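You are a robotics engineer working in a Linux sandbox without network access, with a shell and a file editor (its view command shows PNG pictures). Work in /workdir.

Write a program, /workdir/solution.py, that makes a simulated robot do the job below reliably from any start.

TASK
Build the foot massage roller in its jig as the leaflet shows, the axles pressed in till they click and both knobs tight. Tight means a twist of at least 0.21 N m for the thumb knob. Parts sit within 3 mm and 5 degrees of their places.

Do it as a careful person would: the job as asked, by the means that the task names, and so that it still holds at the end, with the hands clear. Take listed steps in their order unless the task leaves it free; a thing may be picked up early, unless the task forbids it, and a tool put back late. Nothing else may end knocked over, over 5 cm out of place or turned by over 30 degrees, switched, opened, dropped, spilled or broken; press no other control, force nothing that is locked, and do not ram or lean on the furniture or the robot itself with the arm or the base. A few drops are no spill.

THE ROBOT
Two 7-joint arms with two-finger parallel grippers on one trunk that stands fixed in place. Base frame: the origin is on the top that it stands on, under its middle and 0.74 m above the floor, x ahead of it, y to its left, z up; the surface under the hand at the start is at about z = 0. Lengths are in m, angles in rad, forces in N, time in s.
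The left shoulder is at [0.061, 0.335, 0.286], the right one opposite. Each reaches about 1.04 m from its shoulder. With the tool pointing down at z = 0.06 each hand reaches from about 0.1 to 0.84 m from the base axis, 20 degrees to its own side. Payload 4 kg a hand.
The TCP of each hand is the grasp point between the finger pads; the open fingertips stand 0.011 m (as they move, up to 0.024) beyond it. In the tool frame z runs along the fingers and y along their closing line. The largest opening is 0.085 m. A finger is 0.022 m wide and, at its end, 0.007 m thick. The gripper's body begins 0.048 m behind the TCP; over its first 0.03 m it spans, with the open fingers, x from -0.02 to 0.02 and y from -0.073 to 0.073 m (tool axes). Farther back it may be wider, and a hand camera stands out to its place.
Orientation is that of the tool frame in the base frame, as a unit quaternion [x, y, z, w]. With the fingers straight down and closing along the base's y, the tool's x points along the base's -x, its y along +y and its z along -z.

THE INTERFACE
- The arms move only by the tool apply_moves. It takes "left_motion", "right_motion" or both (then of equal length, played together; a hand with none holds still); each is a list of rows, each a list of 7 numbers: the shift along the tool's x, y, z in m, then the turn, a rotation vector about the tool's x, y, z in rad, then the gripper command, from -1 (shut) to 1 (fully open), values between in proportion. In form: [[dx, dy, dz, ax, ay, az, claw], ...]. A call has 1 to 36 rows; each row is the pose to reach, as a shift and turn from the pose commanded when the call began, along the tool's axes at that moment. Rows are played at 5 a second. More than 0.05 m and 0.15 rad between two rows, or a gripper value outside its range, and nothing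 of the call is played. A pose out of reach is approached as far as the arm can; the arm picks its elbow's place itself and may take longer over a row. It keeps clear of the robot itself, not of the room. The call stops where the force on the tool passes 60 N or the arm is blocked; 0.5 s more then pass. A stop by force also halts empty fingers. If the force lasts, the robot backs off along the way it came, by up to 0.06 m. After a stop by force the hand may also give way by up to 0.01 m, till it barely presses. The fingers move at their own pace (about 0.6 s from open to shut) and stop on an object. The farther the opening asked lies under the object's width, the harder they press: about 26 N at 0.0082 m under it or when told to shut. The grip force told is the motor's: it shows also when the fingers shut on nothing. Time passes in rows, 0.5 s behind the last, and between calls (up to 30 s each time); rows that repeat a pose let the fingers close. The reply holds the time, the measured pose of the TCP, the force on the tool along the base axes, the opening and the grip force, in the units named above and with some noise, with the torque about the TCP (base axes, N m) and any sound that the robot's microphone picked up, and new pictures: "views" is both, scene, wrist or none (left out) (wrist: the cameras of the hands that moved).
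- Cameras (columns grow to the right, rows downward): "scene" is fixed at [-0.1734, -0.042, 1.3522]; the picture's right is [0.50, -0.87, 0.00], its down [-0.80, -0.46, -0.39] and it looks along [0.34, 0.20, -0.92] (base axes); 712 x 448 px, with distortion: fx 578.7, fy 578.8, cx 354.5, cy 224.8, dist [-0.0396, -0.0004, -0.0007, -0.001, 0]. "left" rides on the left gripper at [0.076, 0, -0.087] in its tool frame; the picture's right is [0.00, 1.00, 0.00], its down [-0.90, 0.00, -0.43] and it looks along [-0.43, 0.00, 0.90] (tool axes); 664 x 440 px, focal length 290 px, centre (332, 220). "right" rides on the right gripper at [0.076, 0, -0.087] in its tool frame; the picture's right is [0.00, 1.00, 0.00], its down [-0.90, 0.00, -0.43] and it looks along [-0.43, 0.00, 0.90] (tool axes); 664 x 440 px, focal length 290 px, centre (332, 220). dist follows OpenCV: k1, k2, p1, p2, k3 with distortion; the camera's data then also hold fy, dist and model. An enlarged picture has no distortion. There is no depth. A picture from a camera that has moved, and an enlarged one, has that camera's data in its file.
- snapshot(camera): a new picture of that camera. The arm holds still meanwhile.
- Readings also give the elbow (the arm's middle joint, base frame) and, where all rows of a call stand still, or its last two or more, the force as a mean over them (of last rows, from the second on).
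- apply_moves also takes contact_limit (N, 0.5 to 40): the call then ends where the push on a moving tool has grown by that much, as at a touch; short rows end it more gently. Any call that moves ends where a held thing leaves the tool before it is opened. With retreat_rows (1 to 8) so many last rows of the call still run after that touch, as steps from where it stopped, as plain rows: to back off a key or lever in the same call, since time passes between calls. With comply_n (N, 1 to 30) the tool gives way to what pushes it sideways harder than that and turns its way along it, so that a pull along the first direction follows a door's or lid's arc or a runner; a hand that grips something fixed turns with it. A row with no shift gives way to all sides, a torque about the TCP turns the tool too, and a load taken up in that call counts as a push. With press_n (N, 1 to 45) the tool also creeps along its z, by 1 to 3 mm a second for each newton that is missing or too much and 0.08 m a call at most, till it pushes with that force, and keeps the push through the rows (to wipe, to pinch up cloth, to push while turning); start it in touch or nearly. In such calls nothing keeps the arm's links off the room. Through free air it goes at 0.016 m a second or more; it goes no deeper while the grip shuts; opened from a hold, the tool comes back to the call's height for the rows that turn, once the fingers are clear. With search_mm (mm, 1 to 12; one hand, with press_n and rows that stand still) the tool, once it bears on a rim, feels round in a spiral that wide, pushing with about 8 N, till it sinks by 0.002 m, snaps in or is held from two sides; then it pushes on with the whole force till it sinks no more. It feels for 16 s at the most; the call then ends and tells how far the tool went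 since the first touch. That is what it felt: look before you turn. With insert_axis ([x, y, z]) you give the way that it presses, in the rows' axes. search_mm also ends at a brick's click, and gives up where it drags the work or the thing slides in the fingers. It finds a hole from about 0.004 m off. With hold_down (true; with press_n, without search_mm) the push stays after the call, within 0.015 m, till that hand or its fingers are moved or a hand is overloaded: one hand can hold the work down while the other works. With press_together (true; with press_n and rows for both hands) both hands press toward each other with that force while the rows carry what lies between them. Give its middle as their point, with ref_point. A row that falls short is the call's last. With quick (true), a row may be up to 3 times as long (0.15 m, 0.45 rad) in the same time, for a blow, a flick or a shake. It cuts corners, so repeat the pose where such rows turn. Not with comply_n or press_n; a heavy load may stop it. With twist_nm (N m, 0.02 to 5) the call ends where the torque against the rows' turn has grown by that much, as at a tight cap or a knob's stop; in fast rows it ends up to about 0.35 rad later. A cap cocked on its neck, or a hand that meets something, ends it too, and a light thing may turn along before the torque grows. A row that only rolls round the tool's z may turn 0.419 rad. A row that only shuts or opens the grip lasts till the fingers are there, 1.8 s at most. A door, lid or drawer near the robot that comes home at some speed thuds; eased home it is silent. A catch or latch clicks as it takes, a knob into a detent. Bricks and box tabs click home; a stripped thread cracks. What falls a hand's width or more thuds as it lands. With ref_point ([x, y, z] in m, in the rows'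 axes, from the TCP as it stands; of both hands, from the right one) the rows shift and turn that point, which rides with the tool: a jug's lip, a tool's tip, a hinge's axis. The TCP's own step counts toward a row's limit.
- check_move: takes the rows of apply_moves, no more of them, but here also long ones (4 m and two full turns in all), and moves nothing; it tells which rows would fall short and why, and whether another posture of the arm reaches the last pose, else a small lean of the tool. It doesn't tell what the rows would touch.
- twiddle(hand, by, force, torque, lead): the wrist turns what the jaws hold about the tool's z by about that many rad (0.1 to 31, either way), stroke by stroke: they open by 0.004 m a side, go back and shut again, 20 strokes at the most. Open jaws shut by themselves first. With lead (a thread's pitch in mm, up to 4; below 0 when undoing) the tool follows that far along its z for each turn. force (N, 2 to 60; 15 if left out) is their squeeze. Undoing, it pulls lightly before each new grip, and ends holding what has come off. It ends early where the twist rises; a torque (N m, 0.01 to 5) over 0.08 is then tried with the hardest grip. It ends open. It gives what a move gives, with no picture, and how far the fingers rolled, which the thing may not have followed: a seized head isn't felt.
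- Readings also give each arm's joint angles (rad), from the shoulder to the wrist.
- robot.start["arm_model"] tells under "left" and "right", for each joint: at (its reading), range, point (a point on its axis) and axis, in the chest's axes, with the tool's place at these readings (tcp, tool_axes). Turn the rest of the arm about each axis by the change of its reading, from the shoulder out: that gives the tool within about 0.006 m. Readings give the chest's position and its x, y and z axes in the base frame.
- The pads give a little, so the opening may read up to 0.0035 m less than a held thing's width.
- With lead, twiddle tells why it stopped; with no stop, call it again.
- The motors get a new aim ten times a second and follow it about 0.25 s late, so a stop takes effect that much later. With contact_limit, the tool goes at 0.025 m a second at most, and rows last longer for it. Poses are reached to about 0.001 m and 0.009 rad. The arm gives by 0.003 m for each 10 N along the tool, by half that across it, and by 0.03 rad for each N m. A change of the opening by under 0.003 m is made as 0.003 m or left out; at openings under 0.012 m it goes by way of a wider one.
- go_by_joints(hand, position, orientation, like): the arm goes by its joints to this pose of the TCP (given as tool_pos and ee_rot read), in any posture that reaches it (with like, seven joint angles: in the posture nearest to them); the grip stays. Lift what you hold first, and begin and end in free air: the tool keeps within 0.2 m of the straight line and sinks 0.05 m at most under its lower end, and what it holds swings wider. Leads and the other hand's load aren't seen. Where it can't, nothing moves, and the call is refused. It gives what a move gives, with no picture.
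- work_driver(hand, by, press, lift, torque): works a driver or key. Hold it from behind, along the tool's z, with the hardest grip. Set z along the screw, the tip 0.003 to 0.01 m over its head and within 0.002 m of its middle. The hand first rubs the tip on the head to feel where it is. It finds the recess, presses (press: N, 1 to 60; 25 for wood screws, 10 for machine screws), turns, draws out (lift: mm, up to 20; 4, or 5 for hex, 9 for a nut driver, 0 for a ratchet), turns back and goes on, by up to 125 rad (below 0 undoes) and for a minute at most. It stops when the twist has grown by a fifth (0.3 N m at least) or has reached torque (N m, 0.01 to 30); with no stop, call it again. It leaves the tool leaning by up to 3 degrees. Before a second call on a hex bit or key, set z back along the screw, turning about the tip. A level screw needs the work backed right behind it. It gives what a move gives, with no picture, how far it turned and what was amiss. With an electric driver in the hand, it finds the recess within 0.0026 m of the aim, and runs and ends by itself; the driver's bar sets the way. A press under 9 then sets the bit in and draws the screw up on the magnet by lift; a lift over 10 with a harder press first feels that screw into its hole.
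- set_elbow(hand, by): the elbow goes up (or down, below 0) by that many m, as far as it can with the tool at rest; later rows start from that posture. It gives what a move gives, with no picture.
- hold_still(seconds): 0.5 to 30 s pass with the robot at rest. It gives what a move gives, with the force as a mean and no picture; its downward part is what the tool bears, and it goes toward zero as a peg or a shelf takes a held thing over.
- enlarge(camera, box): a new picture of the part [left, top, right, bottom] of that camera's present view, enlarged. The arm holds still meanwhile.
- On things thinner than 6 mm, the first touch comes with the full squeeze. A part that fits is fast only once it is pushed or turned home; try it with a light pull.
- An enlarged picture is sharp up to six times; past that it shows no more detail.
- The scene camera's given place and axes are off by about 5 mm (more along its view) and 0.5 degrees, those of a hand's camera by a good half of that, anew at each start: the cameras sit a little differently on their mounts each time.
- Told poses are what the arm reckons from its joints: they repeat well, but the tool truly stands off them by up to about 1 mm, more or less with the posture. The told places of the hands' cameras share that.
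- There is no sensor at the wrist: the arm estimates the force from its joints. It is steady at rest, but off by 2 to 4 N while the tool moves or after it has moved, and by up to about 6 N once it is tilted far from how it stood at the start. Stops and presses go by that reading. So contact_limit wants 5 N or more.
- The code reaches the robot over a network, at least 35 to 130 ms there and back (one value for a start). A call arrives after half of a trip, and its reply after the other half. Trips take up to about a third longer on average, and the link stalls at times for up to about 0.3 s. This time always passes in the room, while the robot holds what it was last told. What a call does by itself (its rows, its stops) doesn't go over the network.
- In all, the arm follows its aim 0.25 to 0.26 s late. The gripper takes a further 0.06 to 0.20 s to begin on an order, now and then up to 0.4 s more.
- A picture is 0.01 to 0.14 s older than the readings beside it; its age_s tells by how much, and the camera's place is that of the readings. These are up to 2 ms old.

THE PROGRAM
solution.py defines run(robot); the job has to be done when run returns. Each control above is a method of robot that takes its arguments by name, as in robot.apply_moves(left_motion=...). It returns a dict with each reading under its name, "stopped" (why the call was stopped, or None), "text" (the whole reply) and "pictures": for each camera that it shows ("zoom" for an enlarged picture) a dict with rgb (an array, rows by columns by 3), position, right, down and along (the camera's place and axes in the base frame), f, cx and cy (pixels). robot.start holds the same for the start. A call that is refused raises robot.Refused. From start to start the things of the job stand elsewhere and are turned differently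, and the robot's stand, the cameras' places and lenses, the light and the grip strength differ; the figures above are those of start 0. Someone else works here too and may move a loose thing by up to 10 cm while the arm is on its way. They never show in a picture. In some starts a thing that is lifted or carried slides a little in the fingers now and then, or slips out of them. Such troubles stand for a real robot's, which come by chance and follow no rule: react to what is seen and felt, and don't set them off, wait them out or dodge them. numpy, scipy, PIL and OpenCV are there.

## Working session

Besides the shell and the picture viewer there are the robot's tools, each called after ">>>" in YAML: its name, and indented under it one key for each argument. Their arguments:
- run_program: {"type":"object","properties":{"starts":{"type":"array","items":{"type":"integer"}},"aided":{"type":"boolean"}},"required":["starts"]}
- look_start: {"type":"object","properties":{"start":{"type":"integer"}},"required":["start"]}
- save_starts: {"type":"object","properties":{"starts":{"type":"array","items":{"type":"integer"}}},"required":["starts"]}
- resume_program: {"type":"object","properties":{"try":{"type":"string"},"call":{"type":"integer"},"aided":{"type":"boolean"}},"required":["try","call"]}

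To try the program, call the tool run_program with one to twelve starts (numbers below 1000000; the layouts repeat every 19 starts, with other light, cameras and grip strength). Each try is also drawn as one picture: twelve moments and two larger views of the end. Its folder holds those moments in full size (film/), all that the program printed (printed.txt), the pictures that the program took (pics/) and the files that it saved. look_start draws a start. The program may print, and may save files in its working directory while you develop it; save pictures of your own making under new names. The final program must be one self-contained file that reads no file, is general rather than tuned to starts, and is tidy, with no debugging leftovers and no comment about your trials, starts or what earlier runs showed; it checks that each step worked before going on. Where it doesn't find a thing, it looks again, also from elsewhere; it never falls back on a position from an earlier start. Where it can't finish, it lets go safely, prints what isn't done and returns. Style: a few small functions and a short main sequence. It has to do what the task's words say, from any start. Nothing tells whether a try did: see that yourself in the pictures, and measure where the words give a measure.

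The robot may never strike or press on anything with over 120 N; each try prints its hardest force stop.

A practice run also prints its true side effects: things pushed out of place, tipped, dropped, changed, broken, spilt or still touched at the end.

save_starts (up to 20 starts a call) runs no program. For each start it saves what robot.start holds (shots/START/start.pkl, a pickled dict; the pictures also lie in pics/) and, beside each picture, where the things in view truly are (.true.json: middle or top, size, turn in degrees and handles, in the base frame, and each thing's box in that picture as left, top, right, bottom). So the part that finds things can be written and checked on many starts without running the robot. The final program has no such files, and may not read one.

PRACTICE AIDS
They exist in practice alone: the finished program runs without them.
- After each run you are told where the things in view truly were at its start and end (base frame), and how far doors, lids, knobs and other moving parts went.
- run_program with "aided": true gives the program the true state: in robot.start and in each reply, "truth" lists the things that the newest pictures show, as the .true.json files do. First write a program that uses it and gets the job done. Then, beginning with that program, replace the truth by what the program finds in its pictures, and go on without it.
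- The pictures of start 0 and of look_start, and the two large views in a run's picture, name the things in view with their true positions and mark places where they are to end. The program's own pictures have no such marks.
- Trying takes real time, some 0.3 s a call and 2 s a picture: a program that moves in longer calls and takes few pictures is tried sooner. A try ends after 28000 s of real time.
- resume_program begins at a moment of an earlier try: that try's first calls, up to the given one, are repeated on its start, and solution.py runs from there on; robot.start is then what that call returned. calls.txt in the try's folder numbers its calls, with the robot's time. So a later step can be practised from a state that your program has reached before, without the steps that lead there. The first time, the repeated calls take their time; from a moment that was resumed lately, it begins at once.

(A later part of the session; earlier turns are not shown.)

```bash
cd /workdir; cat src/b_see.py
```

```text
# ---------------------------------------------------------------- seeing

class View:
    """A picture of a hand's camera, placed by what that hand knows of its camera's mount and of the jig."""

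    def __init__(self, picture, mount, jig=np.zeros(3), gain=None, known=()):
        self.picture, self.rgb, self.f, self.known = picture, picture["rgb"], picture["f"], known
        axes = np.column_stack([picture[k] for k in ("right", "down", "along")])
        back, sag = Rot.from_euler("z", -jig[2]), at_height(mount[6:], 0)
        self.eye = back.apply(picture["position"] + axes @ mount[:3] + np.cross(UP, sag) * EYE[2] - at_height(jig, 0))
        self.axes = (back * Rot.from_rotvec(sag)).as_matrix() @ axes @ Rot.from_rotvec(mount[3:6]).as_matrix()
        self.middle = np.array([picture["cx"], picture["cy"]]) - 0.5
        self.size = np.array(self.rgb.shape[1::-1])
        if gain is not None:
            self.sort_colours(gain)

    def sort_colours(self, gain):
        """Map the wood or brass and the steel. Seen at a slant, glossy wood looks grey, and needs a wider map."""
        log = np.log(cv2.GaussianBlur((self.rgb * gain).astype(np.float32), (0, 0), 0.8) + 4)
        self.red, yellow = log[..., 0] - log[..., 1], log[..., 1] - log[..., 2]
        self.pale = yellow - 1.4 * self.red
        wood = (self.red > -0.06) & (self.red + yellow > 0.14)
        grey = (self.red > -0.085) & ~wood
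        self.explained = self.explain(grey, self.filled(wood & (self.pale > 0.03)), ~(wood | grey))
        self.wood, self.glossy, self.steel = (self.depth_in(mask) for mask in (wood, self.red > -0.06, grey))

    def explain(self, grey, pale, ground):
        """The pixels that have the colour of a fixture or of a known part that should be there."""
        things = [(box(block), grey, False) for block in HOLDERS] + [(box(block), True, False) for block in RODS + LEAFLET]
        things += [(part.corners(), pale if part.pale else ~ground, part.shape is PANEL) for part in self.known]
        explained = np.zeros(grey.shape, np.uint8)
        for corners, colour, hides in sorted(things, key=lambda thing: thing[0][:, 2].max()):
            cover = cv2.fillConvexPoly(0 * explained, cv2.convexHull(self.pixels(corners).round().astype(np.int32)), 1)
            explained = explained & ~(cover * hides) | cover & colour
        return cv2.dilate(cv2.medianBlur(explained, 3), np.ones((3, 3)))

    def filled(self, mask):
        mask = cv2.medianBlur(mask.astype(np.uint8), 3)
        _, labels, stats, _ = cv2.connectedComponentsWithStats(1 - mask)
        return mask | (stats[labels, cv2.CC_STAT_AREA] < (0.015 * self.f / self.eye[2]) ** 2)

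    def depth_in(self, mask):
        """By how many pixels each pixel lies inside the mask's edge; zero where the picture is explained."""
        mask = self.filled(mask)
        inside, outside = (cv2.distanceTransform(m & ~self.explained, cv2.DIST_L2, 5).clip(0.5, 999) for m in (mask, 1 - mask))
        return cv2.GaussianBlur(inside - outside, (0, 0), 1)

    def pixels(self, points):
        d = (points - self.eye) @ self.axes
        return d[..., :2] / np.maximum(d[..., 2:], 1e-3) * self.f + self.middle

    def on_level(self, pixels, z):
        rays = (pixels - self.middle) / self.f @ self.axes[:, :2].T + self.axes[:, 2]
        return self.eye + rays * (z - self.eye[2]) / np.minimum(rays[..., 2:], -1e-3)

    def shows(self, points):
        """Whether the points are in the picture and not behind the open fingers."""
        u = self.pixels(points)
        right, down = np.moveaxis((u - self.middle) / self.f, -1, 0)
        return np.all((u > 5) & (u < self.size - 6), axis=-1) & ((down < 0.14) | (abs(right) < 0.28) & (down < 0.55))

    def is_wood(self, point):
        return self.sample(self.wood, point) > 0.005 * self.f / norm(point - self.eye) and self.sample(self.red, point) > 0.1

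    def sample(self, image, points):
        u = self.pixels(points)
        return ndimage.map_coordinates(image, [u[..., 1], u[..., 0]], order=1, mode="nearest")

    def inside(self, stuff, points):
        """By how many mm the points lie inside the named map."""
        return self.sample(getattr(self, stuff), points) * 1000 * ((points - self.eye) @ self.axes[:, 2]) / self.f


def dark_spots(view):
    """The pixels of what looks like holes in a panel."""
    red = cv2.GaussianBlur(view.rgb[..., 0].astype(np.float32), (0, 0), 0.6) + 1
    k = int(view.f * 0.02 / view.eye[2]) | 1
    around = cv2.morphologyEx(red, cv2.MORPH_CLOSE, cv2.getStructuringElement(cv2.MORPH_ELLIPSE, (k, k)))
    weight = np.clip((0.8 - red / around) / 0.4, 0, 1)
    labels, n = ndimage.label(ndimage.binary_dilation(weight > 0.5))
    area = ndimage.sum(weight, labels, range(1, n + 1)) / k ** 2
    keep = 1 + np.flatnonzero((area > 0.06) & (area < 0.9))
    return np.array(ndimage.center_of_mass(weight, labels, keep)).reshape(-1, 2)[:, ::-1]


def hole_rows(view, z):
    """The (x, y, yaw) of each panel whose top is at this height, with its number of empty rod holes."""
    points = view.on_level(dark_spots(view), z)
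    rows = []
    for a, b in zip(*np.nonzero(abs(norm(points[:, None] - points, axis=2) - 0.092) < 0.007)):
        yaw = bearing(points[a] - points[b]) - np.pi / 2
        pose = at_height((points[a] + points[b]) / 2 - laid([0, 0, yaw], AXLE_HOLES[1], 0), wrap(yaw))
        miss = norm(laid(pose, PANEL_HOLES, z)[:, None] - points, axis=2).min(1)
        between = laid(pose, AXLE_HOLES / 2 - [0.01, 0, 0], z)
        red, blue = (view.sample(view.rgb[..., k], between) for k in (0, 2))
        if miss[1] < 0.002 and np.all(red > 1.3 * blue):
            rows.append((pose, np.sum(miss[3:] < 0.008)))
    return sorted(rows, key=lambda row: row[0][0])


def hole_misses(view, spots, holes):
    d = view.pixels(holes)[:, None] - spots
    return d[range(len(d)), norm(d, axis=2).argmin(1)].ravel()


def fit_holes(misses, x):
    """The x with the least misses in pixels, and their typical size."""
    for scale in (6, 2, 0.5):
        fit = least_squares(misses, x, loss="cauchy", f_scale=scale, x_scale=0.003)
        x = fit.x
    return x, np.percentile(abs(fit.fun), 75)


def fit_mount(views, jig, panel):
    """Fit the camera's mount (shift, turn, the wrist's sag: 8 numbers), the jig (3) and the loose panel (3)."""
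    spots = [dark_spots(view) for view in views]

    def misses(x):
        holes = np.vstack([laid(x[8:11], AXLE_HOLES, BASE_TOP), laid(x[11:], PANEL_HOLES, PANEL_REST)])
        seen = [hole_misses(View(view.picture, x[:8]), s, holes) for view, s in zip(views, spots)]
        return np.concatenate([x[:3] * 30, x[3:8] * 20, *seen])

    return fit_holes(misses, np.r_[np.zeros(8), jig, panel])


def outline(rings, middle, axis, eye):
    """Evenly spaced points on the outline of a round thing as seen from eye."""
    height, radius = np.array(rings).T
    ray, turn = unit(middle - eye), np.linspace(0, 2 * np.pi, 33)[:, None]
    side = unit(np.array([-ray[2], 0, ray[0]]))
    normals = np.cos(turn) * side + np.sin(turn) * np.cross(ray, side) - ray * radius.max() / norm(middle - eye)
    across = normals - np.outer(normals @ axis, axis)
    k = np.argmax(np.outer(normals @ axis, height) + np.outer(norm(across, axis=1), radius), axis=1)
    corners = middle + np.outer(height[k], axis) + unit(across) * radius[k, None]
    run = np.r_[0, np.cumsum(norm(np.diff(corners, axis=0), axis=1))]
    return np.column_stack([np.interp(np.arange(96) / 96 * run[-1], run, c) for c in corners.T])


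def outlines(views, part, middle, axis):
    """For each view and piece of the part, the map that shows it and its outline. A standing shaft only mirrors the board."""
    pieces = [("glossy" if part.shape is SLEEVE else "wood", part.shape.rings)]
    pieces += [("steel", SHAFT)] if part.shape is AXLE and part.axis[2] < 0.9 else []
    return [(view, stuff, outline(rings, middle, axis, view.eye)) for view in views for stuff, rings in pieces]


def fit_outline(views, part, freedoms=np.eye(6)):
    """Move the part till its outline lies on the edge in the views. A freedom is a shift of its middle and of its axis."""
    start, moves = np.r_[part.middle, part.axis], freedoms * np.repeat([0.001, 0.001 / max(part.shape.top, 0.02)], 3)

    def misses(x):
        pose = start + x @ moves
        return np.hstack([view.inside(stuff, rim) for view, stuff, rim in outlines(views, part, pose[:3], unit(pose[3:]))])

    x, steps = np.zeros(len(moves)), np.eye(len(moves))
    for scale in (8, 6, 4, 3, 2, 2, 2, 2):
        miss = misses(x)
        slope = np.column_stack([misses(x + 0.3 * step) - miss for step in steps]) / 0.3
        weighted = slope.T / (1 + (miss / scale) ** 2) ** 2
        x -= np.linalg.solve(weighted @ slope + 0.5 * steps, weighted @ miss)
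    pose = start + x @ moves
    return replace(part, middle=pose[:3], frame=along(pose[3:]))


def carve(views, centre, stuff, z):
    """A grid at this height round centre, and where on it the views agree on something new that lies on the table."""
    steps = np.arange(-0.28, 0.28, 0.002)
    grid = centre + np.stack(np.meshgrid(steps, steps, z, indexing="ij"), -1)[:, :, 0]
    sight = np.array([view.shows(grid) & (view.sample(view.explained, grid) == 0) for view in views])
    found = np.array([view.inside(stuff, grid) > -3 for view in views]) & sight
    ground = np.any([view.sample(view.red, grid) < -0.08 for view in views] & sight & ~found, axis=0)
    return grid, (found.sum(0) >= np.maximum(2, 0.5 * sight.sum(0))) & ~ground, ndimage.uniform_filter(1.0 * ground, 35) > 0.25


def wood_spots(views, centre):
    """The places near centre where something wooden stands out from the table, the low fixtures or the top panel."""
    spots = []
    for z in (0.019, 0.047, 0.167):
        grid, solid, on_table = carve(views, centre, "wood", z)
        thick = ndimage.gaussian_filter(ndimage.distance_transform_edt(solid), 1) * 0.002
        for spot in grid[(thick == ndimage.maximum_filter(thick, 11)) & (thick > 0.0055) & on_table]:
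            if np.all(abs(spot - centre) < [0.21, 0.17, 1]) and all(norm((spot - other)[:2]) > 0.02 for other in spots):
                spots.append(spot)
    return spots


def fallen_guesses(views, centre, shape):
    """The likeliest places of a sleeve or an axle that lies near centre, each as a list of guesses."""
    stuff, radius = ("steel", 3) if shape is AXLE else ("glossy", 9)
    points = np.vstack([grid[solid & on_table] for grid, solid, on_table in
                        (carve(views, centre, stuff, z) for z in np.arange(0.007, 0.06, 0.0065))])
    if len(points) < 30:
        return []
    a, b = np.random.default_rng(0).choice(points, (2, 50000))
    a, b = (p[abs(norm(a - b, axis=1) - 0.08) < 0.04] for p in (a, b))
    middles, axes = (a + b) / 2, unit(a - b)
    lines = middles[:, None] + axes[:, None] * np.linspace(-0.05, 0.05, 11)[:, None]
    cost, found = sum(abs(view.inside(stuff, lines) / radius - 1).clip(0, 2).mean(1) for view in views) / len(views), []
    while len(found) < 3 and cost.min(initial=1) < 0.85:
        middle, axis = middles[cost.argmin()], axes[cost.argmin()]
        found.append([Part(shape, middle + way * (shift + (shape.foot - shape.top) / 2), along(way))
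                      for shift in (0, -0.015, 0.015) for way in (axis, -axis)])
        cost[norm(middles - middle, axis=1) < 0.05] = 1
    return found


def misfit(views, part):
    """How badly the part explains the views, in about mm of outline."""
    rims = outlines(views, part, part.middle, part.axis)
    miss = np.array([view.inside(stuff, rim) for view, stuff, rim in rims])
    free = np.array([view.sample(view.explained, rim - 0.15 * (rim - rim.mean(0))) == 0 for view, _, rim in rims])
    cost, on_edge = np.where(free, abs(miss.clip(-3, 2)), 1).mean(), free & (abs(miss) < 2.5)
    if on_edge.mean() < 0.3 or part.middle[2] < 0:
        return np.inf
    if part.shape is not STUDDED:
        ripple = np.median(abs(miss - ndimage.gaussian_filter1d(miss, 2, mode="wrap"))[on_edge])
        cost += 3 * max(ripple - 0.15, 0)
    return cost + np.mean([wrong_end(view, part) for view in views])


def wrong_end(view, part):
    """From 0 to 1, how much the view speaks against the end that it should see: a roller's bore or a knob's brass."""
    facing = unit(view.eye - part.middle) @ part.axis
    ring = part.frame.apply(tool(HEADINGS).apply([1, 0, 0]))
    end = part.ends()[int(facing > 0)]
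    if part.shape is KNOB:
        brass = np.mean(view.sample(view.pale, end + 0.0056 * ring if facing < -0.3 else face(view, part)) > 0.25)
        return 1 - brass if facing < -0.3 else min(4 * brass, 1)
    if part.shape in ROLLERS and abs(facing) > 0.5:
        bore, rim = (np.median(view.sample(view.rgb[..., 0], end + radius * ring)) for radius in (0.0035, 0.009))
        return np.clip(3 * (bore / (rim + 1) - 0.7), 0, 1)
    return 0


def face(view, part):
    """Points that the view sees well inside the part's outline."""
    rim = outline(part.shape.rings, part.middle, part.axis, view.eye)
    return part.middle + (rim - part.middle) * np.resize([0.3, 0.55, 0.8], (len(rim), 1))


def guesses_at(spot):
    axes = [UP, -UP] + [laid([0, 0, turn], [1, 0, 0], 0) for turn in np.arange(8) * np.pi / 4]
    return [Part(AXLE, at_height(spot, BASE_TOP))] + [
        Part(shape, spot + ((shape.foot if axis[2] else shape.width / 2) - 0.011) * UP, along(axis))
        for shape, ways in ((STUDDED, axes[1:6]), (RIBBED, axes[1:6]), (SLEEVE, axes[:1]), (KNOB, axes)) for axis in ways]


def identify(views, guesses):
    """The misfit of the part that best explains these close views, and that part."""
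    part = min((fit_outline(views, guess) for guess in guesses), key=lambda fit: misfit(views, fit))
    part = fit_outline(views, part)
    part.pale = part.shape in ROLLERS and np.median([v.sample(v.pale, face(v, part)) for v in views]) > 0.03
    return misfit(views, part), at_rest(part)


def at_rest(part):
    """A part that nearly stands or lies on the table or the board, made to do so exactly."""
    shape, axis = part.shape, -part.axis if part.shape in REVERSIBLE and part.axis[2] < 0 else part.axis
    if shape is AXLE and axis[2] > 0.9:
        return replace(part, frame=along(UP))
    for floor in (at_height(part.middle, 0), at_height(part.middle, BOARD_TOP)):
        for exact in (Part(shape, floor + shape.foot * UP, along(axis * UP + 0.0)), lying(shape, floor, bearing(axis))):
            if norm(exact.axis - axis) < min(0.17, 0.006 / shape.top) and norm(exact.middle - part.middle) < 0.004:
                return replace(exact, pale=part.pale)
    return replace(part, frame=along(axis))


def find_panel(views):
    """The loose panel, by its five holes, or None."""
    for pose in [pose for view in views for pose, rod_holes in hole_rows(view, PANEL_REST) if rod_holes == 2]:
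        seen = [(view, dark_spots(view)) for view in views if view.shows(at_height(pose, PANEL_REST))]

        def misses(x):
            holes = Rot.from_euler("xyz", x[3:]).apply(PANEL_HOLES + PANEL.top * UP) + x[:3]
            return np.concatenate([x[3:5] * 20, *(hole_misses(view, spots, holes) for view, spots in seen)])

        x, miss = fit_holes(misses, np.r_[pose[:2], PANEL_REST - PANEL.top, 0, 0, pose[2]])
        if seen and miss < 0.8 and 0 < x[2] < 0.06:
            return Part(PANEL, x[:3], Rot.from_euler("xyz", x[3:]), True)
    return None


def find_again(view, part):
    """The part as this view shows it, or None if it is no longer at its place."""
    seen = find_panel([view]) if part.shape is PANEL else fit_outline([view], part, np.eye(6)[:2])
    if seen and norm(seen.middle - part.middle) < 0.007 and (part.shape is PANEL or misfit([view], seen) < 1.6):
        return replace(seen, middle=(seen.middle + part.middle) / 2)
    return None
```

```bash
cd /workdir; cat src/c_hand.py src/d_plan.py
```

```text
# ---------------------------------------------------------------- one arm

class Hand:
    def __init__(self, robot, side):
        self.robot, self.side, self.sign = robot, side, 1 if side == "left" else -1
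        self.mount, self.jig, self.gain, self.width = np.zeros(8), np.zeros(3), None, 0.085
        self.clicks, self.barred = 0, []
        self.read(robot.start)

    def read(self, reply):
        back, origin = Rot.from_euler("z", -self.jig[2]), at_height(self.jig, 0)
        self.reply, self.gap, joints = reply, reply[self.side + "_finger_gap"], reply[self.side + "_joint angles"]
        self.shoulder, self.other_shoulder = back.apply([[0.06, y * self.sign, 0.286] for y in (0.33, -0.33)] - origin)
        self.pos = back.apply(reply[self.side + "_tool_pos"] - origin)
        self.rot = back * Rot.from_quat(reply[self.side + "_ee_rot"])
        self.twist, self.roll = joints[2], -self.sign * joints[6]
        self.clicks += "snap" in reply["text"] or "click" in reply["text"]
        self.parked = False
        return reply

    def rows(self, poses):
        back, claw = self.rot.inv(), self.width / 0.0425 - 1
        rows = [np.r_[back.apply(pos - self.pos), (back * rot).as_rotvec(), claw].tolist() for pos, rot in poses]
        return {self.side + "_motion": rows}

    def play(self, poses, **options):
        """Go through the poses; False if the move was stopped or fell short."""
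        for batch in (poses[k:k + 36] for k in range(0, len(poses), 36)):
            if self.read(self.robot.apply_moves(**self.rows(batch), **options))["stopped"] or norm(self.pos - batch[-1][0]) > 0.02:
                return False
        return True

    def could_play(self, poses):
        return "fall short" not in self.robot.check_move(**self.rows(poses))["text"]

    def posture(self, pos, rot):
        """With the elbow up: the way from shoulder to wrist, the wrist's bend and its roll."""
        out = pos - WRIST * rot.apply(UP) - self.shoulder
        dip = corner(FOREARM, norm(out, axis=-1, keepdims=True), UPPER_ARM)
        forearm = (rot.inv() * Rot.from_rotvec(unit(np.cross(UP, out)) * dip)).apply(unit(out))
        return out, np.arccos(forearm[..., 2].clip(-1, 1)), bearing(forearm)

    def strain(self, pos, rot):
        """A cost for each pose that passes 20 where the arm is at a limit or was barred before."""
        out, bend, roll = self.posture(pos, rot)
        reach, ahead = norm(out, axis=-1), np.sum(out * unit((pos - self.shoulder) * [1, 1, 0]), axis=-1)
        margins = [reach - 0.245, 0.725 - reach, ahead - 0.1, (2.04 - bend) / 5, (bend - 0.25) / 5, (2.95 - abs(roll)) / 12]
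        margins += [norm((p - self.other_shoulder)[..., :2], axis=-1) - room for p, room in ((pos, 0.11), (self.shoulder + out, 0.135))]
        barred = sum((norm(pos - p, axis=-1) < 0.04) * (2 + 20 * ((rot * r.inv()).magnitude() < 0.35)) for p, r in self.barred)
        return 20 * np.exp(-np.min(margins, axis=0) / 0.008) + 0.2 * abs(roll) + barred

    def polar(self, pos, rot, roll=None):
        """A pose as bearing and distance from the shoulder, height, heading (unwound like the last joint) and lean."""
        lean, out = swing(-UP, rot.apply(UP)), pos - self.shoulder
        wrist, _, usual_roll = self.posture(pos, rot)
        near = bearing(wrist) + (usual_roll if roll is None else roll)
        heading = near + wrap(bearing((lean.inv() * rot).apply([1, 0, 0])) - near)
        return np.r_[bearing(out), norm(out[:2]), pos[2], heading, lean.as_rotvec()]

    def route(self, pos, rot):
        """The way round the shoulder to a pose, kept off the leaflet and rolling the way that the last joint can go."""
        a, b = self.polar(self.pos, self.rot, self.roll), self.polar(pos, rot)
        d, bound = b - a, [max(self.pos[0], pos[0], self.shoulder[0] + 0.3), np.inf, np.inf]
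        n = 1 + int(max(norm(d[:3] * [max(a[1], b[1]), 1, 1]) / 0.045, (abs(d[3]) + norm(d[4:])) / 0.14))
        return [(np.minimum(laid([*self.shoulder[:2], v[0]], [v[1], 0, 0], v[2]), bound), Rot.from_rotvec(v[4:]) * tool(v[3]))
                for v in np.linspace(a, b, n + 1)[1:]]

    def travel(self, pos, rot):
        return self.play(self.route(pos, rot))

    def untwist(self):
        """Bring the elbow back up where the upper arm has wound itself round."""
        if abs(self.twist) > 0.6:
            self.rise(CLEAR + 0.05)
            out, bend, roll = self.posture(self.pos, self.rot)
            like = [-self.sign * bearing(out), np.arccos(unit(out)[2]) - corner(UPPER_ARM, norm(out), FOREARM), 0,
                    np.pi - corner(UPPER_ARM, FOREARM, norm(out)), 0, bend, -self.sign * roll]
            with suppress(self.robot.Refused):
                self.read(self.robot.go_by_joints(hand=self.side, position=self.reply[self.side + "_tool_pos"],
                                                  orientation=self.reply[self.side + "_ee_rot"], like=np.array(like).tolist()))

    def go_empty(self, pos, rot):
        self.rise()
        self.untwist()
        if self.pos[2] < CLEAR - 0.015:
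            raise Stuck("an arm cannot rise")
        return self.travel(pos, rot)

    def line(self, pos, rot, step=0.03, **options):
        turn = (self.rot.inv() * rot).as_rotvec()
        n = 1 + int(max(norm(pos - self.pos) / step, norm(turn) / 0.14))
        return self.play([(self.pos + (pos - self.pos) * t, self.rot * Rot.from_rotvec(turn * t))
                          for t in np.arange(1, n + 1) / n], **options)

    def settle(self, pos, rot, drop=0.0):
        """Correct the pose till the point that far below the TCP stands right."""
        point = rot.inv().apply(-drop * UP)
        for _ in range(5):
            miss = pos + rot.apply(point) - self.pos - self.rot.apply(point)
            if norm(miss * [1, 1, 0.4]) < 0.0006:
                break
            self.line(self.pos + 0.7 * miss, self.rot)

    def grip(self, width):
        self.width = width
        self.play([(self.pos, self.rot)] * 2)

    def sink(self, z):
        self.line(at_height(self.pos, z), self.rot, 0.004, contact_limit=8)

    def press(self, force, rows, **options):
        self.play([(self.pos, self.rot)] * rows, press_n=force, insert_axis=self.rot.inv().apply(-UP).tolist(), **options)

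    def holds(self, shape):
        return abs(self.gap - shape.width + 0.001) < 0.004

    def above(self, pos, z):
        """The place over pos at height z, kept off the arm's own base."""
        out = (pos - self.shoulder) * [1, 1, 0]
        return at_height(self.shoulder, z) + unit(out) * np.maximum(norm(out, axis=-1, keepdims=True), 0.15)

    def rise(self, z=CLEAR):
        return self.pos[2] > z - 0.003 or self.line(self.above(self.pos, z), self.rot)

    def park(self):
        self.go_empty(self.shoulder + [0.2, 0.36 * self.sign, 0.06], tool(self.sign + np.clip(self.roll, -2, 2)))
        self.parked = True

    def look_from(self, eye, target):
        """Bring the camera to eye, or as near as the arm lets it, and take a view of the target."""
        out = eye - self.shoulder
        eye = laid([*self.shoulder[:2], bearing(out)], [np.clip(norm(out[:2]), 0.18, 0.55), 0, 0], eye[2])
        rots = Rot.concatenate([swing(rot.apply([-0.2, 0, 0.98]), unit(target - eye)) * rot for rot in tool(HEADINGS)])
        places = eye - rots.apply(EYE)
        turns = np.array([self.polar(*pose)[3] for pose in zip(places, rots)]) - self.polar(self.pos, self.rot, self.roll)[3]
        k = np.argmin(self.strain(places, rots) + 0.3 * abs(turns))
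        self.rise()
        self.width = 0.085
        self.go_empty(places[k], rots[k])
        return self.look()

    def look(self):
        picture = self.robot.snapshot(camera=self.side)["pictures"][self.side]
        return View(picture, self.mount, self.jig, self.gain)

    def look_closely(self, wide, point, span):
        """Enlarge the present wide view to about span round the point."""
        share = span * wide.f / ((point - wide.eye) @ wide.axes[:, 2]) / wide.size[1]
        half = wide.size / 2 * np.clip(share, 1 / 6, 0.9)
        middle = np.clip(wide.pixels(point), half, wide.size - half)
        reply = self.robot.enlarge(camera=self.side, box=[int(v) for v in (*(middle - half), *(middle + half))])
        return View(reply["pictures"]["zoom"], self.mount, self.jig, self.gain)

    def calibrate(self, jig, panel):
        """Measure the camera's mount, its colours and the jig from four sides; returns the panel's (x, y, yaw)."""
        out, way, views = at_height((jig + panel) / 2, 0) - self.shoulder, np.copysign(1, self.roll), []
        for roll, z, aside in ((2.4, 0.22, 0), (0.8, 0.32, 0.1), (-0.8, 0.22, 0), (-2.4, 0.32, -0.1)):
            distance = np.clip(norm(out[:2]), 0.25, 0.79 - 0.6 * z)
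            self.go_empty(laid([*self.shoulder[:2], bearing(out)], [distance, way * aside, 0], z), tool(bearing(out) + way * roll))
            self.play([(self.pos, self.rot)])
            views.append(self.look())
        x, miss = fit_mount(views, jig, panel)
        if miss > 0.6:
            return None
        board = laid(x[8:11], np.linspace([0.075, -0.12, 0], [0.075, 0.12, 0], 30), BOARD_TOP)
        blue = np.array([np.median(np.hstack([v.sample(v.rgb[..., k], board[v.shows(board)]) for v in views])) for k in range(3)])
        self.mount, self.jig, self.gain = x[:8], x[8:11], [0.86, 1, 1.08] * (blue[1] / blue)
        self.read(self.reply)
        return x[11:]


# ---------------------------------------------------------------- planning

def gripper_balls(width):
    """Balls (x, y, z, radius) that fill the gripper at this opening, in the tool's axes."""
    pad = width / 2
    tip = np.sqrt(0.057 ** 2 - (pad - 0.005) ** 2) - 0.0325
    finger = [(0.008, pad + 0.0035, tip - 0.0035, 0.0035), (0.007, pad + 0.005, tip - 0.017, 0.005),
              (0.005, pad + 0.01, tip - 0.033, 0.009), (0.012, pad + 0.005, tip - 0.05, 0.008),
              (0.004, pad + 0.021, tip - 0.052, 0.011), (0.006, 0.058, -0.075, 0.014), (0.008, 0.018, -0.078, 0.02)]
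    balls = [(a * x, b * y, z, r) for x, y, z, r in finger for a in (1, -1) for b in (1, -1)]
    return np.array(balls + [(0.08, 0, -0.1, 0.032)] + [(0, 0, -z, 0.047) for z in (0.125, 0.18, 0.24, WRIST)])


def distances(points, blocks):
    """From each point to each block."""
    off = abs(points[..., None, :2] - blocks[:, :2]) - blocks[:, 2:4]
    aside = norm(np.maximum(off, 0), axis=-1) + np.minimum(off.max(-1), 0) - blocks[:, 4]
    return np.maximum(aside, points[..., None, 2] - blocks[:, 5])


def grasps(part):
    """The tool's poses on a part: places and quaternions, by the way it is held and by turns that keep that hold."""
    lean, heading = np.meshgrid(LEANS, HEADINGS, indexing="ij")
    if part.shape is PANEL:
        lean, heading = np.zeros((2, 1)), np.array([[0.5], [-0.5]]) * np.pi
    rots = part.frame * tool(heading.ravel(), lean.ravel())
    depth = 0.0165 + 0.0065 * abs(np.sin(2 * lean)) + 0.0045 * abs(np.sin(lean)) * (part.shape is AXLE)
    places = part.middle + part.axis * part.shape.hold - rots.apply(UP) * depth.reshape(-1, 1)
    return np.hstack([places, rots.as_quat()]).reshape(*lean.shape, 7)


def carry_height(shape):
    return CLEAR + shape.foot + shape.hold


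def grasp_costs(hands, part, width, blocks):
    """The cost of each hand in each grasp: infinite where it is out of reach or the gripper has no room."""
    poses = grasps(part)
    flat = poses.reshape(-1, 7)
    axes, costs = Rot.from_quat(flat[:, 3:]).as_matrix(), np.full((len(hands), len(flat)), np.inf)
    usable = (axes[:, 2, 2] < -0.48) & (abs(axes[:, 2, 1]) < 0.3)
    if usable.any():
        places, axes, balls = flat[usable, :3], axes[usable], gripper_balls(width)
        near = blocks[distances(at_height(part.middle, 0), blocks) < 0.15 + blocks[:, 5]]
        room = (distances(places[:, None] + balls[:, :3] @ axes.mT, near) - balls[:, 3:]).min(1)
        tight, rots = 20 * np.exp(-room.clip(-0.01) / 0.0015).sum(1), Rot.from_matrix(axes)
        cost = tight + [np.maximum(hand.strain(places, rots), hand.strain(hand.above(places, carry_height(part.shape)), rots))
                        for hand in hands]
        costs[:, usable] = np.where(cost < 20, cost, np.inf) + 4 * norm(axes[:, :2, 2], axis=1) + 10 * abs(axes[:, 2, 1])
    return costs.reshape(len(hands), *poses.shape[:2])


def resting_places(shape, blocks):
    """Free places on the board where a part can be stood or laid to be taken anew."""
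    spots = [np.array([x, y, BOARD_TOP]) for x in (0.01, 0.09, 0.18) for y in np.arange(-5, 6) * 0.0695]
    standing = [Part(shape, spot + shape.foot * UP) for spot in spots]
    frames = [tool(turn, -np.pi / 2) for turn in HEADINGS[::6]]
    lying = [Part(shape, spot + max(shape.width / 2, 0.007) * UP - frame.apply(UP) * shape.hold, frame)
             for spot in spots for frame in frames]
    places = [] if shape is PANEL else lying if shape is AXLE else standing + lying
    return [place for place in places if np.all(abs(np.array(place.ends()) - [0.08, 0, 0]) < [0.15, 0.39, 1])
            and distances(np.linspace(*place.ends(), 5) * [1, 1, 0], blocks[blocks[:, 5] > BOARD_TOP]).min() > 0.032]


@dataclass
class Move:
    """One carry. A grasp is the hold's index and the turn's index into grasps()."""
    hand: Hand
    part: Part
    source: tuple  # (the part by the end that is to be up, grasp)
    target: tuple  # (where it goes, grasp)
    refuge: tuple  # (where it can be put down if it doesn't go in, grasp)


def plan(hands, parts, goal, blocks):
    """The first carry of the cheapest way to bring one of the parts to goal (None: to any resting place)."""
    shape = parts[0].shape
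    ends = (1, -1) if shape in (STUDDED, RIBBED, SLEEVE) else (1,)
    sources = [(part, part if end > 0 else replace(part, frame=along(-part.axis))) for part in parts for end in ends]
    nodes = sources + [(None, place) for place in resting_places(shape, blocks(None)) + [goal] * bool(goal)]
    cost = np.array([grasp_costs(hands, place, shape.width + (0.016 if own else 0.008), blocks(own))
                     for own, place in nodes])
    if goal and shape is KNOB:
        cost[-1, :, 1:] = np.inf
    best, n, middles = cost.min(-1), len(sources), np.array([place.middle for _, place in nodes])
    both = best[:, None] + best[n:] + 4 + 4 * norm(middles[:, None] - middles[n:], axis=2)[..., None, None]
    step, to_go = both.min((2, 3)), np.array([np.inf if goal and place is not goal else 0 for _, place in nodes[n:]])
    for _ in range(3):
        to_go = np.minimum(to_go, (step[n:] + to_go).min(1, initial=np.inf))
    total = both[:n] + to_go[:, None, None] + [[1.5 * hand.parked] for hand in hands]
    if not np.isfinite(total).any():
        return None
    a, b, hand, hold = np.unravel_index(total.argmin(), total.shape)
    refuges = [k for k in range(n, len(nodes) - 1) if np.isfinite(best[k, hand, hold])]
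    c = min(refuges, key=lambda k: best[k, hand, hold] + to_go[k - n], default=a)
    return Move(hands[hand], nodes[a][0], *((nodes[k][1], (hold, cost[k, hand, hold].argmin())) for k in (a, b + n, c)))


def tool_pose(part, grasp):
    pose = grasps(part)[grasp]
    return pose[:3], Rot.from_quat(pose[3:])
```

```bash
cd /workdir; cat src/e_job.py
```

```text
# ---------------------------------------------------------------- handling

def lift_off(rot):
    """The short way up along the pads by which the fingers come to a part and leave with it."""
    closing = rot.apply([0, 1, 0])
    return 0.055 * unit(UP - closing * closing[2])


def approach(hand, move):
    """Bring the open hand over the part, and make sure that the arm can do the whole carry from there."""
    (pos, rot), end, z = tool_pose(*move.source), tool_pose(*move.target), carry_height(move.part.shape)
    hand.rise()
    hand.width = move.part.shape.width + (0.03 if move.part.shape is PANEL else 0.016)
    arrived = hand.go_empty(hand.above(pos, CLEAR), rot)
    hand.untwist()
    lift = [(p, rot) for p in (pos + lift_off(rot), pos, pos + lift_off(rot), hand.above(pos, z))]
    if not (arrived and hand.could_play(lift)):
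        hand.barred.append((pos, rot))
        return False
    if not hand.could_play(lift + hand.route(hand.above(end[0], z), end[1])[::-3][::-1] + [end]):
        hand.barred.append(end)
        return False
    return True


def pick(hand, part, grasp):
    """Take the part, if it is still there, and lift it."""
    pos, rot = tool_pose(part, grasp)
    seen = hand.line(pos + lift_off(rot), rot) and find_again(hand.look(), part)
    if not seen:
        return False
    pos, rot = tool_pose(seen, grasp)
    hand.width = part.shape.width + 0.016
    hand.line(pos + 0.001 * UP, rot, 0.005, contact_limit=10)
    if norm(hand.pos - pos) < 0.005:
        hand.settle(pos, rot)
        hand.grip(0)
    else:
        hand.barred.append((pos, rot))
    if not hand.holds(part.shape):
        hand.grip(part.shape.width + 0.016)
    return hand.line(pos + lift_off(rot), rot, 0.015) and hand.rise(carry_height(part.shape)) and hand.holds(part.shape)


def let_go(hand):
    hand.grip(min(hand.gap + 0.01, 0.085))
    hand.line(hand.pos + 0.03 * UP, hand.rot, 0.015)
    hand.rise()


def put_down(hand, place, grasp):
    (pos, rot), z = tool_pose(place, grasp), carry_height(place.shape)
    if hand.rise(z) and hand.travel(hand.above(pos, z), rot) and hand.line(pos + 0.025 * UP, rot):
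        hand.line(pos - 0.006 * UP, rot, 0.002, contact_limit=6)
        let_go(hand)


def hover(hand, goal, grasp, entry):
    """Carry the held part till its foot stands a little over the height at which it enters its place."""
    pos, rot = tool_pose(goal, grasp)
    drop = pos[2] - goal.middle[2] + goal.shape.foot
    start = at_height(pos, entry + drop + 2 * SLIDE)
    if hand.travel(at_height(pos, carry_height(goal.shape)), rot) and hand.line(start, rot):
        hand.settle(start, rot, drop)
    return norm(hand.pos - start) < 0.004


def lower_on(hand, goal, grasp, entry):
    """Lower the held part to its place, feeling for the hole if need be; returns by how much the hand stops short."""
    if not hover(hand, goal, grasp, entry):
        return np.inf
    z = tool_pose(goal, grasp)[0][2]
    hand.sink(z - 0.001)
    if not hand.holds(goal.shape):  # it slipped out right over its place, where it can be taken again
        hand.grip(goal.shape.width + 0.012)
        hand.sink(z)
        hand.grip(0)
    for _ in range(2):
        if hand.holds(goal.shape) and hand.pos[2] > z + SLIDE:
            hand.press(10, 4, search_mm=4)
            hand.sink(z - 0.001)
    return hand.pos[2] - z if hand.holds(goal.shape) else np.inf


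def press_on_top(hand, part, force):
    """Press a part home with the shut fingertips; returns by how much its top then stands too high."""
    rot = swing(hand.rot.apply(UP), -UP) * hand.rot
    touch = part.middle + (part.shape.top + FINGERTIP) * UP
    hand.grip(0)
    hand.line(touch + 0.022 * UP, rot)
    hand.settle(touch + 0.022 * UP, rot)
    hand.sink(touch[2] - 0.003)
    hand.press(force, 8)
    proud = hand.pos[2] - touch[2]
    hand.rise()
    return proud


def press_in(hand, goal, grasp):
    """Press an axle in till it clicks: in the grip, and failing that from above."""
    clicks = hand.clicks
    short = lower_on(hand, goal, grasp, BASE_TOP)
    if hand.clicks == clicks and short < 2 * SLIDE and hand.rot.apply(UP)[2] < -0.9:
        hand.press(25, 7)
    if hand.clicks == clicks and short > SLIDE:
        return False
    let_go(hand)
    if hand.clicks == clicks and abs(press_on_top(hand, goal, 35)) > 0.002 and hand.clicks == clicks:
        raise Stuck("it does not click in")
    return True


def slide_on(hand, goal, grasp, entry, seat):
    """Bring a roller or sleeve down its post as far as the fingers reach, and let it go to the height seat."""
    if lower_on(hand, goal, grasp, entry) < 2 * SLIDE:
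        let_go(hand)
        return True
    if hand.holds(goal.shape) or norm((hand.pos - tool_pose(goal, grasp)[0])[:2]) > 0.03:
        return False
    let_go(hand)
    post = at_height(goal.middle, seat)
    views = [hand.look_from(post + [0.12, y, 0.24], post) for y in (-0.05, 0.05)]
    return all(hand.look_closely(view, post, 0.08).is_wood(post) for view in views)


def lay_on(hand, goal, grasp):
    """Bring the panel over the rods and axles, and feel that it lies on the sleeves."""
    if lower_on(hand, goal, grasp, ROD_TOP) > 2 * SLIDE:
        return False
    let_go(hand)
    if abs(press_on_top(hand, goal, 12)) > 0.003:
        raise Stuck("it does not sit on the sleeves")
    return True


def seat_knob(hand):
    """Feel the rod's end with the knob's rim, then dab round the middle till the knob sinks below that height."""
    start, rot = hand.pos, hand.rot

    def dab(offset, z):
        hand.line(at_height(hand.pos, z), rot)
        hand.settle(at_height(start + offset, z), rot)
        hand.press(8, 8)
        return hand.pos[2]

    hand.line(start + rot.apply([0, 0.006, 0]), rot)
    hand.sink(start[2] - 3 * SLIDE)
    rim = dab(rot.apply([0, 0.006, 0]), hand.pos[2] + 0.003)
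    offsets = sorted((0.0021 * np.array([a + b / 2, 0.87 * b, 0]) for a in range(-2, 3) for b in range(-2, 3)), key=norm)
    return any(dab(rot.apply(offset), rim + 0.003) < rim - 0.003 for offset in offsets[:19]) and hand.holds(KNOB)


def screw_on(hand, goal, grasp):
    """Turn a knob down its rod till it goes no farther; one that jams high on the thread is taken off again."""
    if not (hover(hand, goal, grasp, ROD_TOP) and seat_knob(hand)):
        return False
    rolled = 0
    for _ in range(8):
        reply = hand.read(hand.robot.twiddle(hand=hand.side, by=31, lead=PITCH, torque=TIGHT))
        rolled += reply["fingers rolled"]
        if reply["fingers rolled"] < 0.5:
            break
    if rolled > 25 and "twist" in (reply["stopped"] or ""):
        let_go(hand)
        return True
    hand.read(hand.robot.twiddle(hand=hand.side, by=-31, lead=-PITCH, torque=1.5 * TIGHT))
    if hand.gap > KNOB.width + 0.003:
        raise Stuck("it jams on its rod")
    return False


# ---------------------------------------------------------------- the job

class Bench:
    """The two hands and what they know of the parts."""

    def __init__(self, robot):
        self.hands = [Hand(robot, "right"), Hand(robot, "left")]
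        self.loose, self.fitted = [], []

    def use(self, hand):
        for other in self.hands:
            if other is not hand and not other.parked:
                other.park()
        return hand

    def blocks(self, leave_out):
        right, left = (hand.shoulder[:2] for hand in self.hands)
        robot = [(*right, 0, 0, 0.055, 0.35), (*left, 0, 0, 0.055, 0.35), (*((right + left) / 2 - [0.04, 0]), 0, 0, 0.06, 1)]
        parts = [block for part in self.loose + self.fitted if part is not leave_out for block in part.blocks()]
        return np.array(FIXTURES + robot + parts)

    def find_jig(self, hand):
        self.use(hand)
        for x, y in ((0.3, 0.14), (0.36, 0), (0.36, 0.28), (0.45, 0.14), (0.3, -0.14)):
            view = hand.look_from(np.array([x, y + 0.04 * hand.sign, 0.44]), np.array([x + 0.03, y, 0]))
            jigs = [pose for pose, rod_holes in hole_rows(view, BASE_TOP) if rod_holes < 2 and abs(pose[2]) < 1.5]
            panels = [pose for pose, rod_holes in hole_rows(view, PANEL_REST) if rod_holes == 2]
            panel = hand.calibrate(jigs[0], panels[0]) if jigs and panels else None
            if panel is not None:
                middle = laid([0, 0, -hand.jig[2]], at_height(panel - hand.jig, 0), PANEL_REST - PANEL.top)
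                self.loose = [Part(PANEL, middle, Rot.from_euler("z", panel[2] - hand.jig[2]))]
                return
        raise Stuck("the jig was not found")

    def survey(self, x, y):
        """Look at the table round (x, y) from four sides, and add the parts that are new there."""
        centre = np.array([min(x, 0.12), y, 0])
        hand = self.use(min(self.hands, key=lambda h: norm(h.shoulder - centre) + 0.1 * h.parked))
        eyes = centre + np.array([[-0.04, -0.22, 0.44], [-0.12, 0, 0.48], [0.14, 0.04, 0.44], [-0.06, 0.24, 0.42]]) * [1, hand.sign, 1]
        views = [hand.look_from(eye, centre) for eye in eyes]
        if all(part.shape is not PANEL for part in self.loose + self.fitted):
            self.loose += filter(None, [find_panel(views)])
        spots = [spot for spot in wood_spots(views, centre) if self.is_new(spot)]
        close = [[] for _ in spots]
        for eye in eyes[::-1] if spots else []:
            wide = hand.look_from(eye, centre)
            for spot, seen in zip(spots, close):
                if wide.shows(spot):
                    seen.append(hand.look_closely(wide, spot + 0.02 * UP, 0.16))
        for spot, seen in zip(spots, close):
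            part = identify(seen, spot) if len(seen) > 1 else None
            if part and self.is_new(part.middle):
                self.loose.append(part)

    def is_new(self, spot):
        """Whether the spot is on the mat, outside the jig and clear of the known parts."""
        known = np.array([(0, 0, 0.024, 0.114, 0, 1)] + [block for part in self.loose for block in part.blocks()])
        return spot[0] < 0.31 and spot[1] > -0.46 and np.all(distances(at_height(spot, 0), known) > 0.006)

    def find(self, shape, pale):
        """The loose parts of this kind; if none is known, look for them, first where the kit has them."""
        side = 1 if shape in (STUDDED, RIBBED) else -1
        regions = iter([(0.05, 0.28), (0.1, 0), (-0.1, 0.15), (0.12, 0.36), (-0.1, 0.4), (0.05, -0.28), (-0.1, -0.1)])
        while not (parts := [part for part in self.loose if part.shape is shape and part.pale == pale]):
            x, y = next(regions, (None, None))
            if x is None:
                raise Stuck("it was not found")
            self.survey(x, side * y)
        return parts

    def next_move(self, goal):
        """The next carry toward goal; if the parts for it are hemmed in, one that takes a neighbour away."""
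        parts = self.find(goal.shape, goal.pale)
        move = plan(self.hands, parts, goal, self.blocks)
        for other in sorted(self.loose, key=lambda part: norm(part.middle - parts[0].middle))[1:3]:
            move = move or plan(self.hands, [other], None, self.blocks)
        if not move:
            raise Stuck("no hand can get at it")
        return move

    def carry(self, move, goal, fasten):
        """Do one carry. True if the part is then fitted; otherwise it is looked for where it left the hand."""
        hand, aside = move.hand, move.refuge if move.target[0] is goal else move.target
        self.loose.remove(move.part)
        if pick(hand, *move.source) and move.target[0] is goal and fasten(hand, *move.target):
            return True
        for place in (aside, move.source):
            if hand.holds(move.part.shape):
                put_down(hand, *place)
        if hand.holds(move.part.shape):
            raise Stuck("it cannot be put back")
        let_go(hand)
        self.survey(*hand.pos[:2])
        return False

    def fit(self, goal, fasten):
        """Bring a part like goal to its place, regrasping it as often as needed, and fasten it there."""
        for hand in self.hands:
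            hand.barred = []
        for _ in range(15):
            move = self.next_move(goal)
            if approach(self.use(move.hand), move) and self.carry(move, goal, fasten):
                self.fitted.append(goal)
                return
        raise Stuck("it does not go in")

    def let_go_safely(self):
        for hand in self.hands:
            if hand.width == 0 and hand.gap > 0.005:
                hand.sink(FINGERTIP)
                let_go(hand)


def leaflet():
    """The steps in their order, each a part at the place where the fingers leave it, and how it gets there."""
    steps = [(Part(AXLE, at_height(hole, AXLE_TOP - AXLE.top)), press_in) for hole in AXLE_HOLES]
    stacks = [COLLAR_TOP] * 3
    layers = [((STUDDED, True), (RIBBED, False), (STUDDED, True)), ((STUDDED, False), (RIBBED, True), (STUDDED, False)),
              ((STUDDED, True), (RIBBED, True), (STUDDED, True)), (None, (RIBBED, False), None)]
    for k, (shape, pale) in [(k, roller) for layer in layers for k, roller in enumerate(layer) if roller]:
        seat = stacks[k] + shape.foot
        stacks[k] = seat + shape.top
        roller = Part(shape, at_height(AXLE_HOLES[k], max(seat, AXLE_TOP - 0.058)), pale=pale)
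        steps.append((roller, partial(slide_on, entry=AXLE_TOP, seat=seat)))
    seat = BASE_TOP + SLEEVE.foot
    steps += [(Part(SLEEVE, at_height(hole, seat)), partial(slide_on, entry=ROD_TOP, seat=seat)) for hole in ROD_HOLES]
    steps += [(Part(PANEL, (seat + SLEEVE.top + PANEL.foot) * UP), lay_on)]
    return steps + [(Part(KNOB, at_height(hole, ROD_TOP - 0.003 + KNOB.foot)), screw_on) for hole in ROD_HOLES]


def run(robot):
    bench, steps = Bench(robot), leaflet()
    try:
        for hand in bench.hands:
            bench.find_jig(hand)
        bench.survey(0.05, 0.28)
        bench.survey(0.05, -0.28)
        while steps:
            bench.fit(*steps[0])
            steps.pop(0)
    except (Stuck, robot.Refused) as trouble:
        print(f"Stopped at the {steps[0][0].shape.name}: {trouble}. Not fitted:", ", ".join(s[0].shape.name for s in steps))
        bench.let_go_safely()
    with suppress(Stuck):
        bench.use(None)
```

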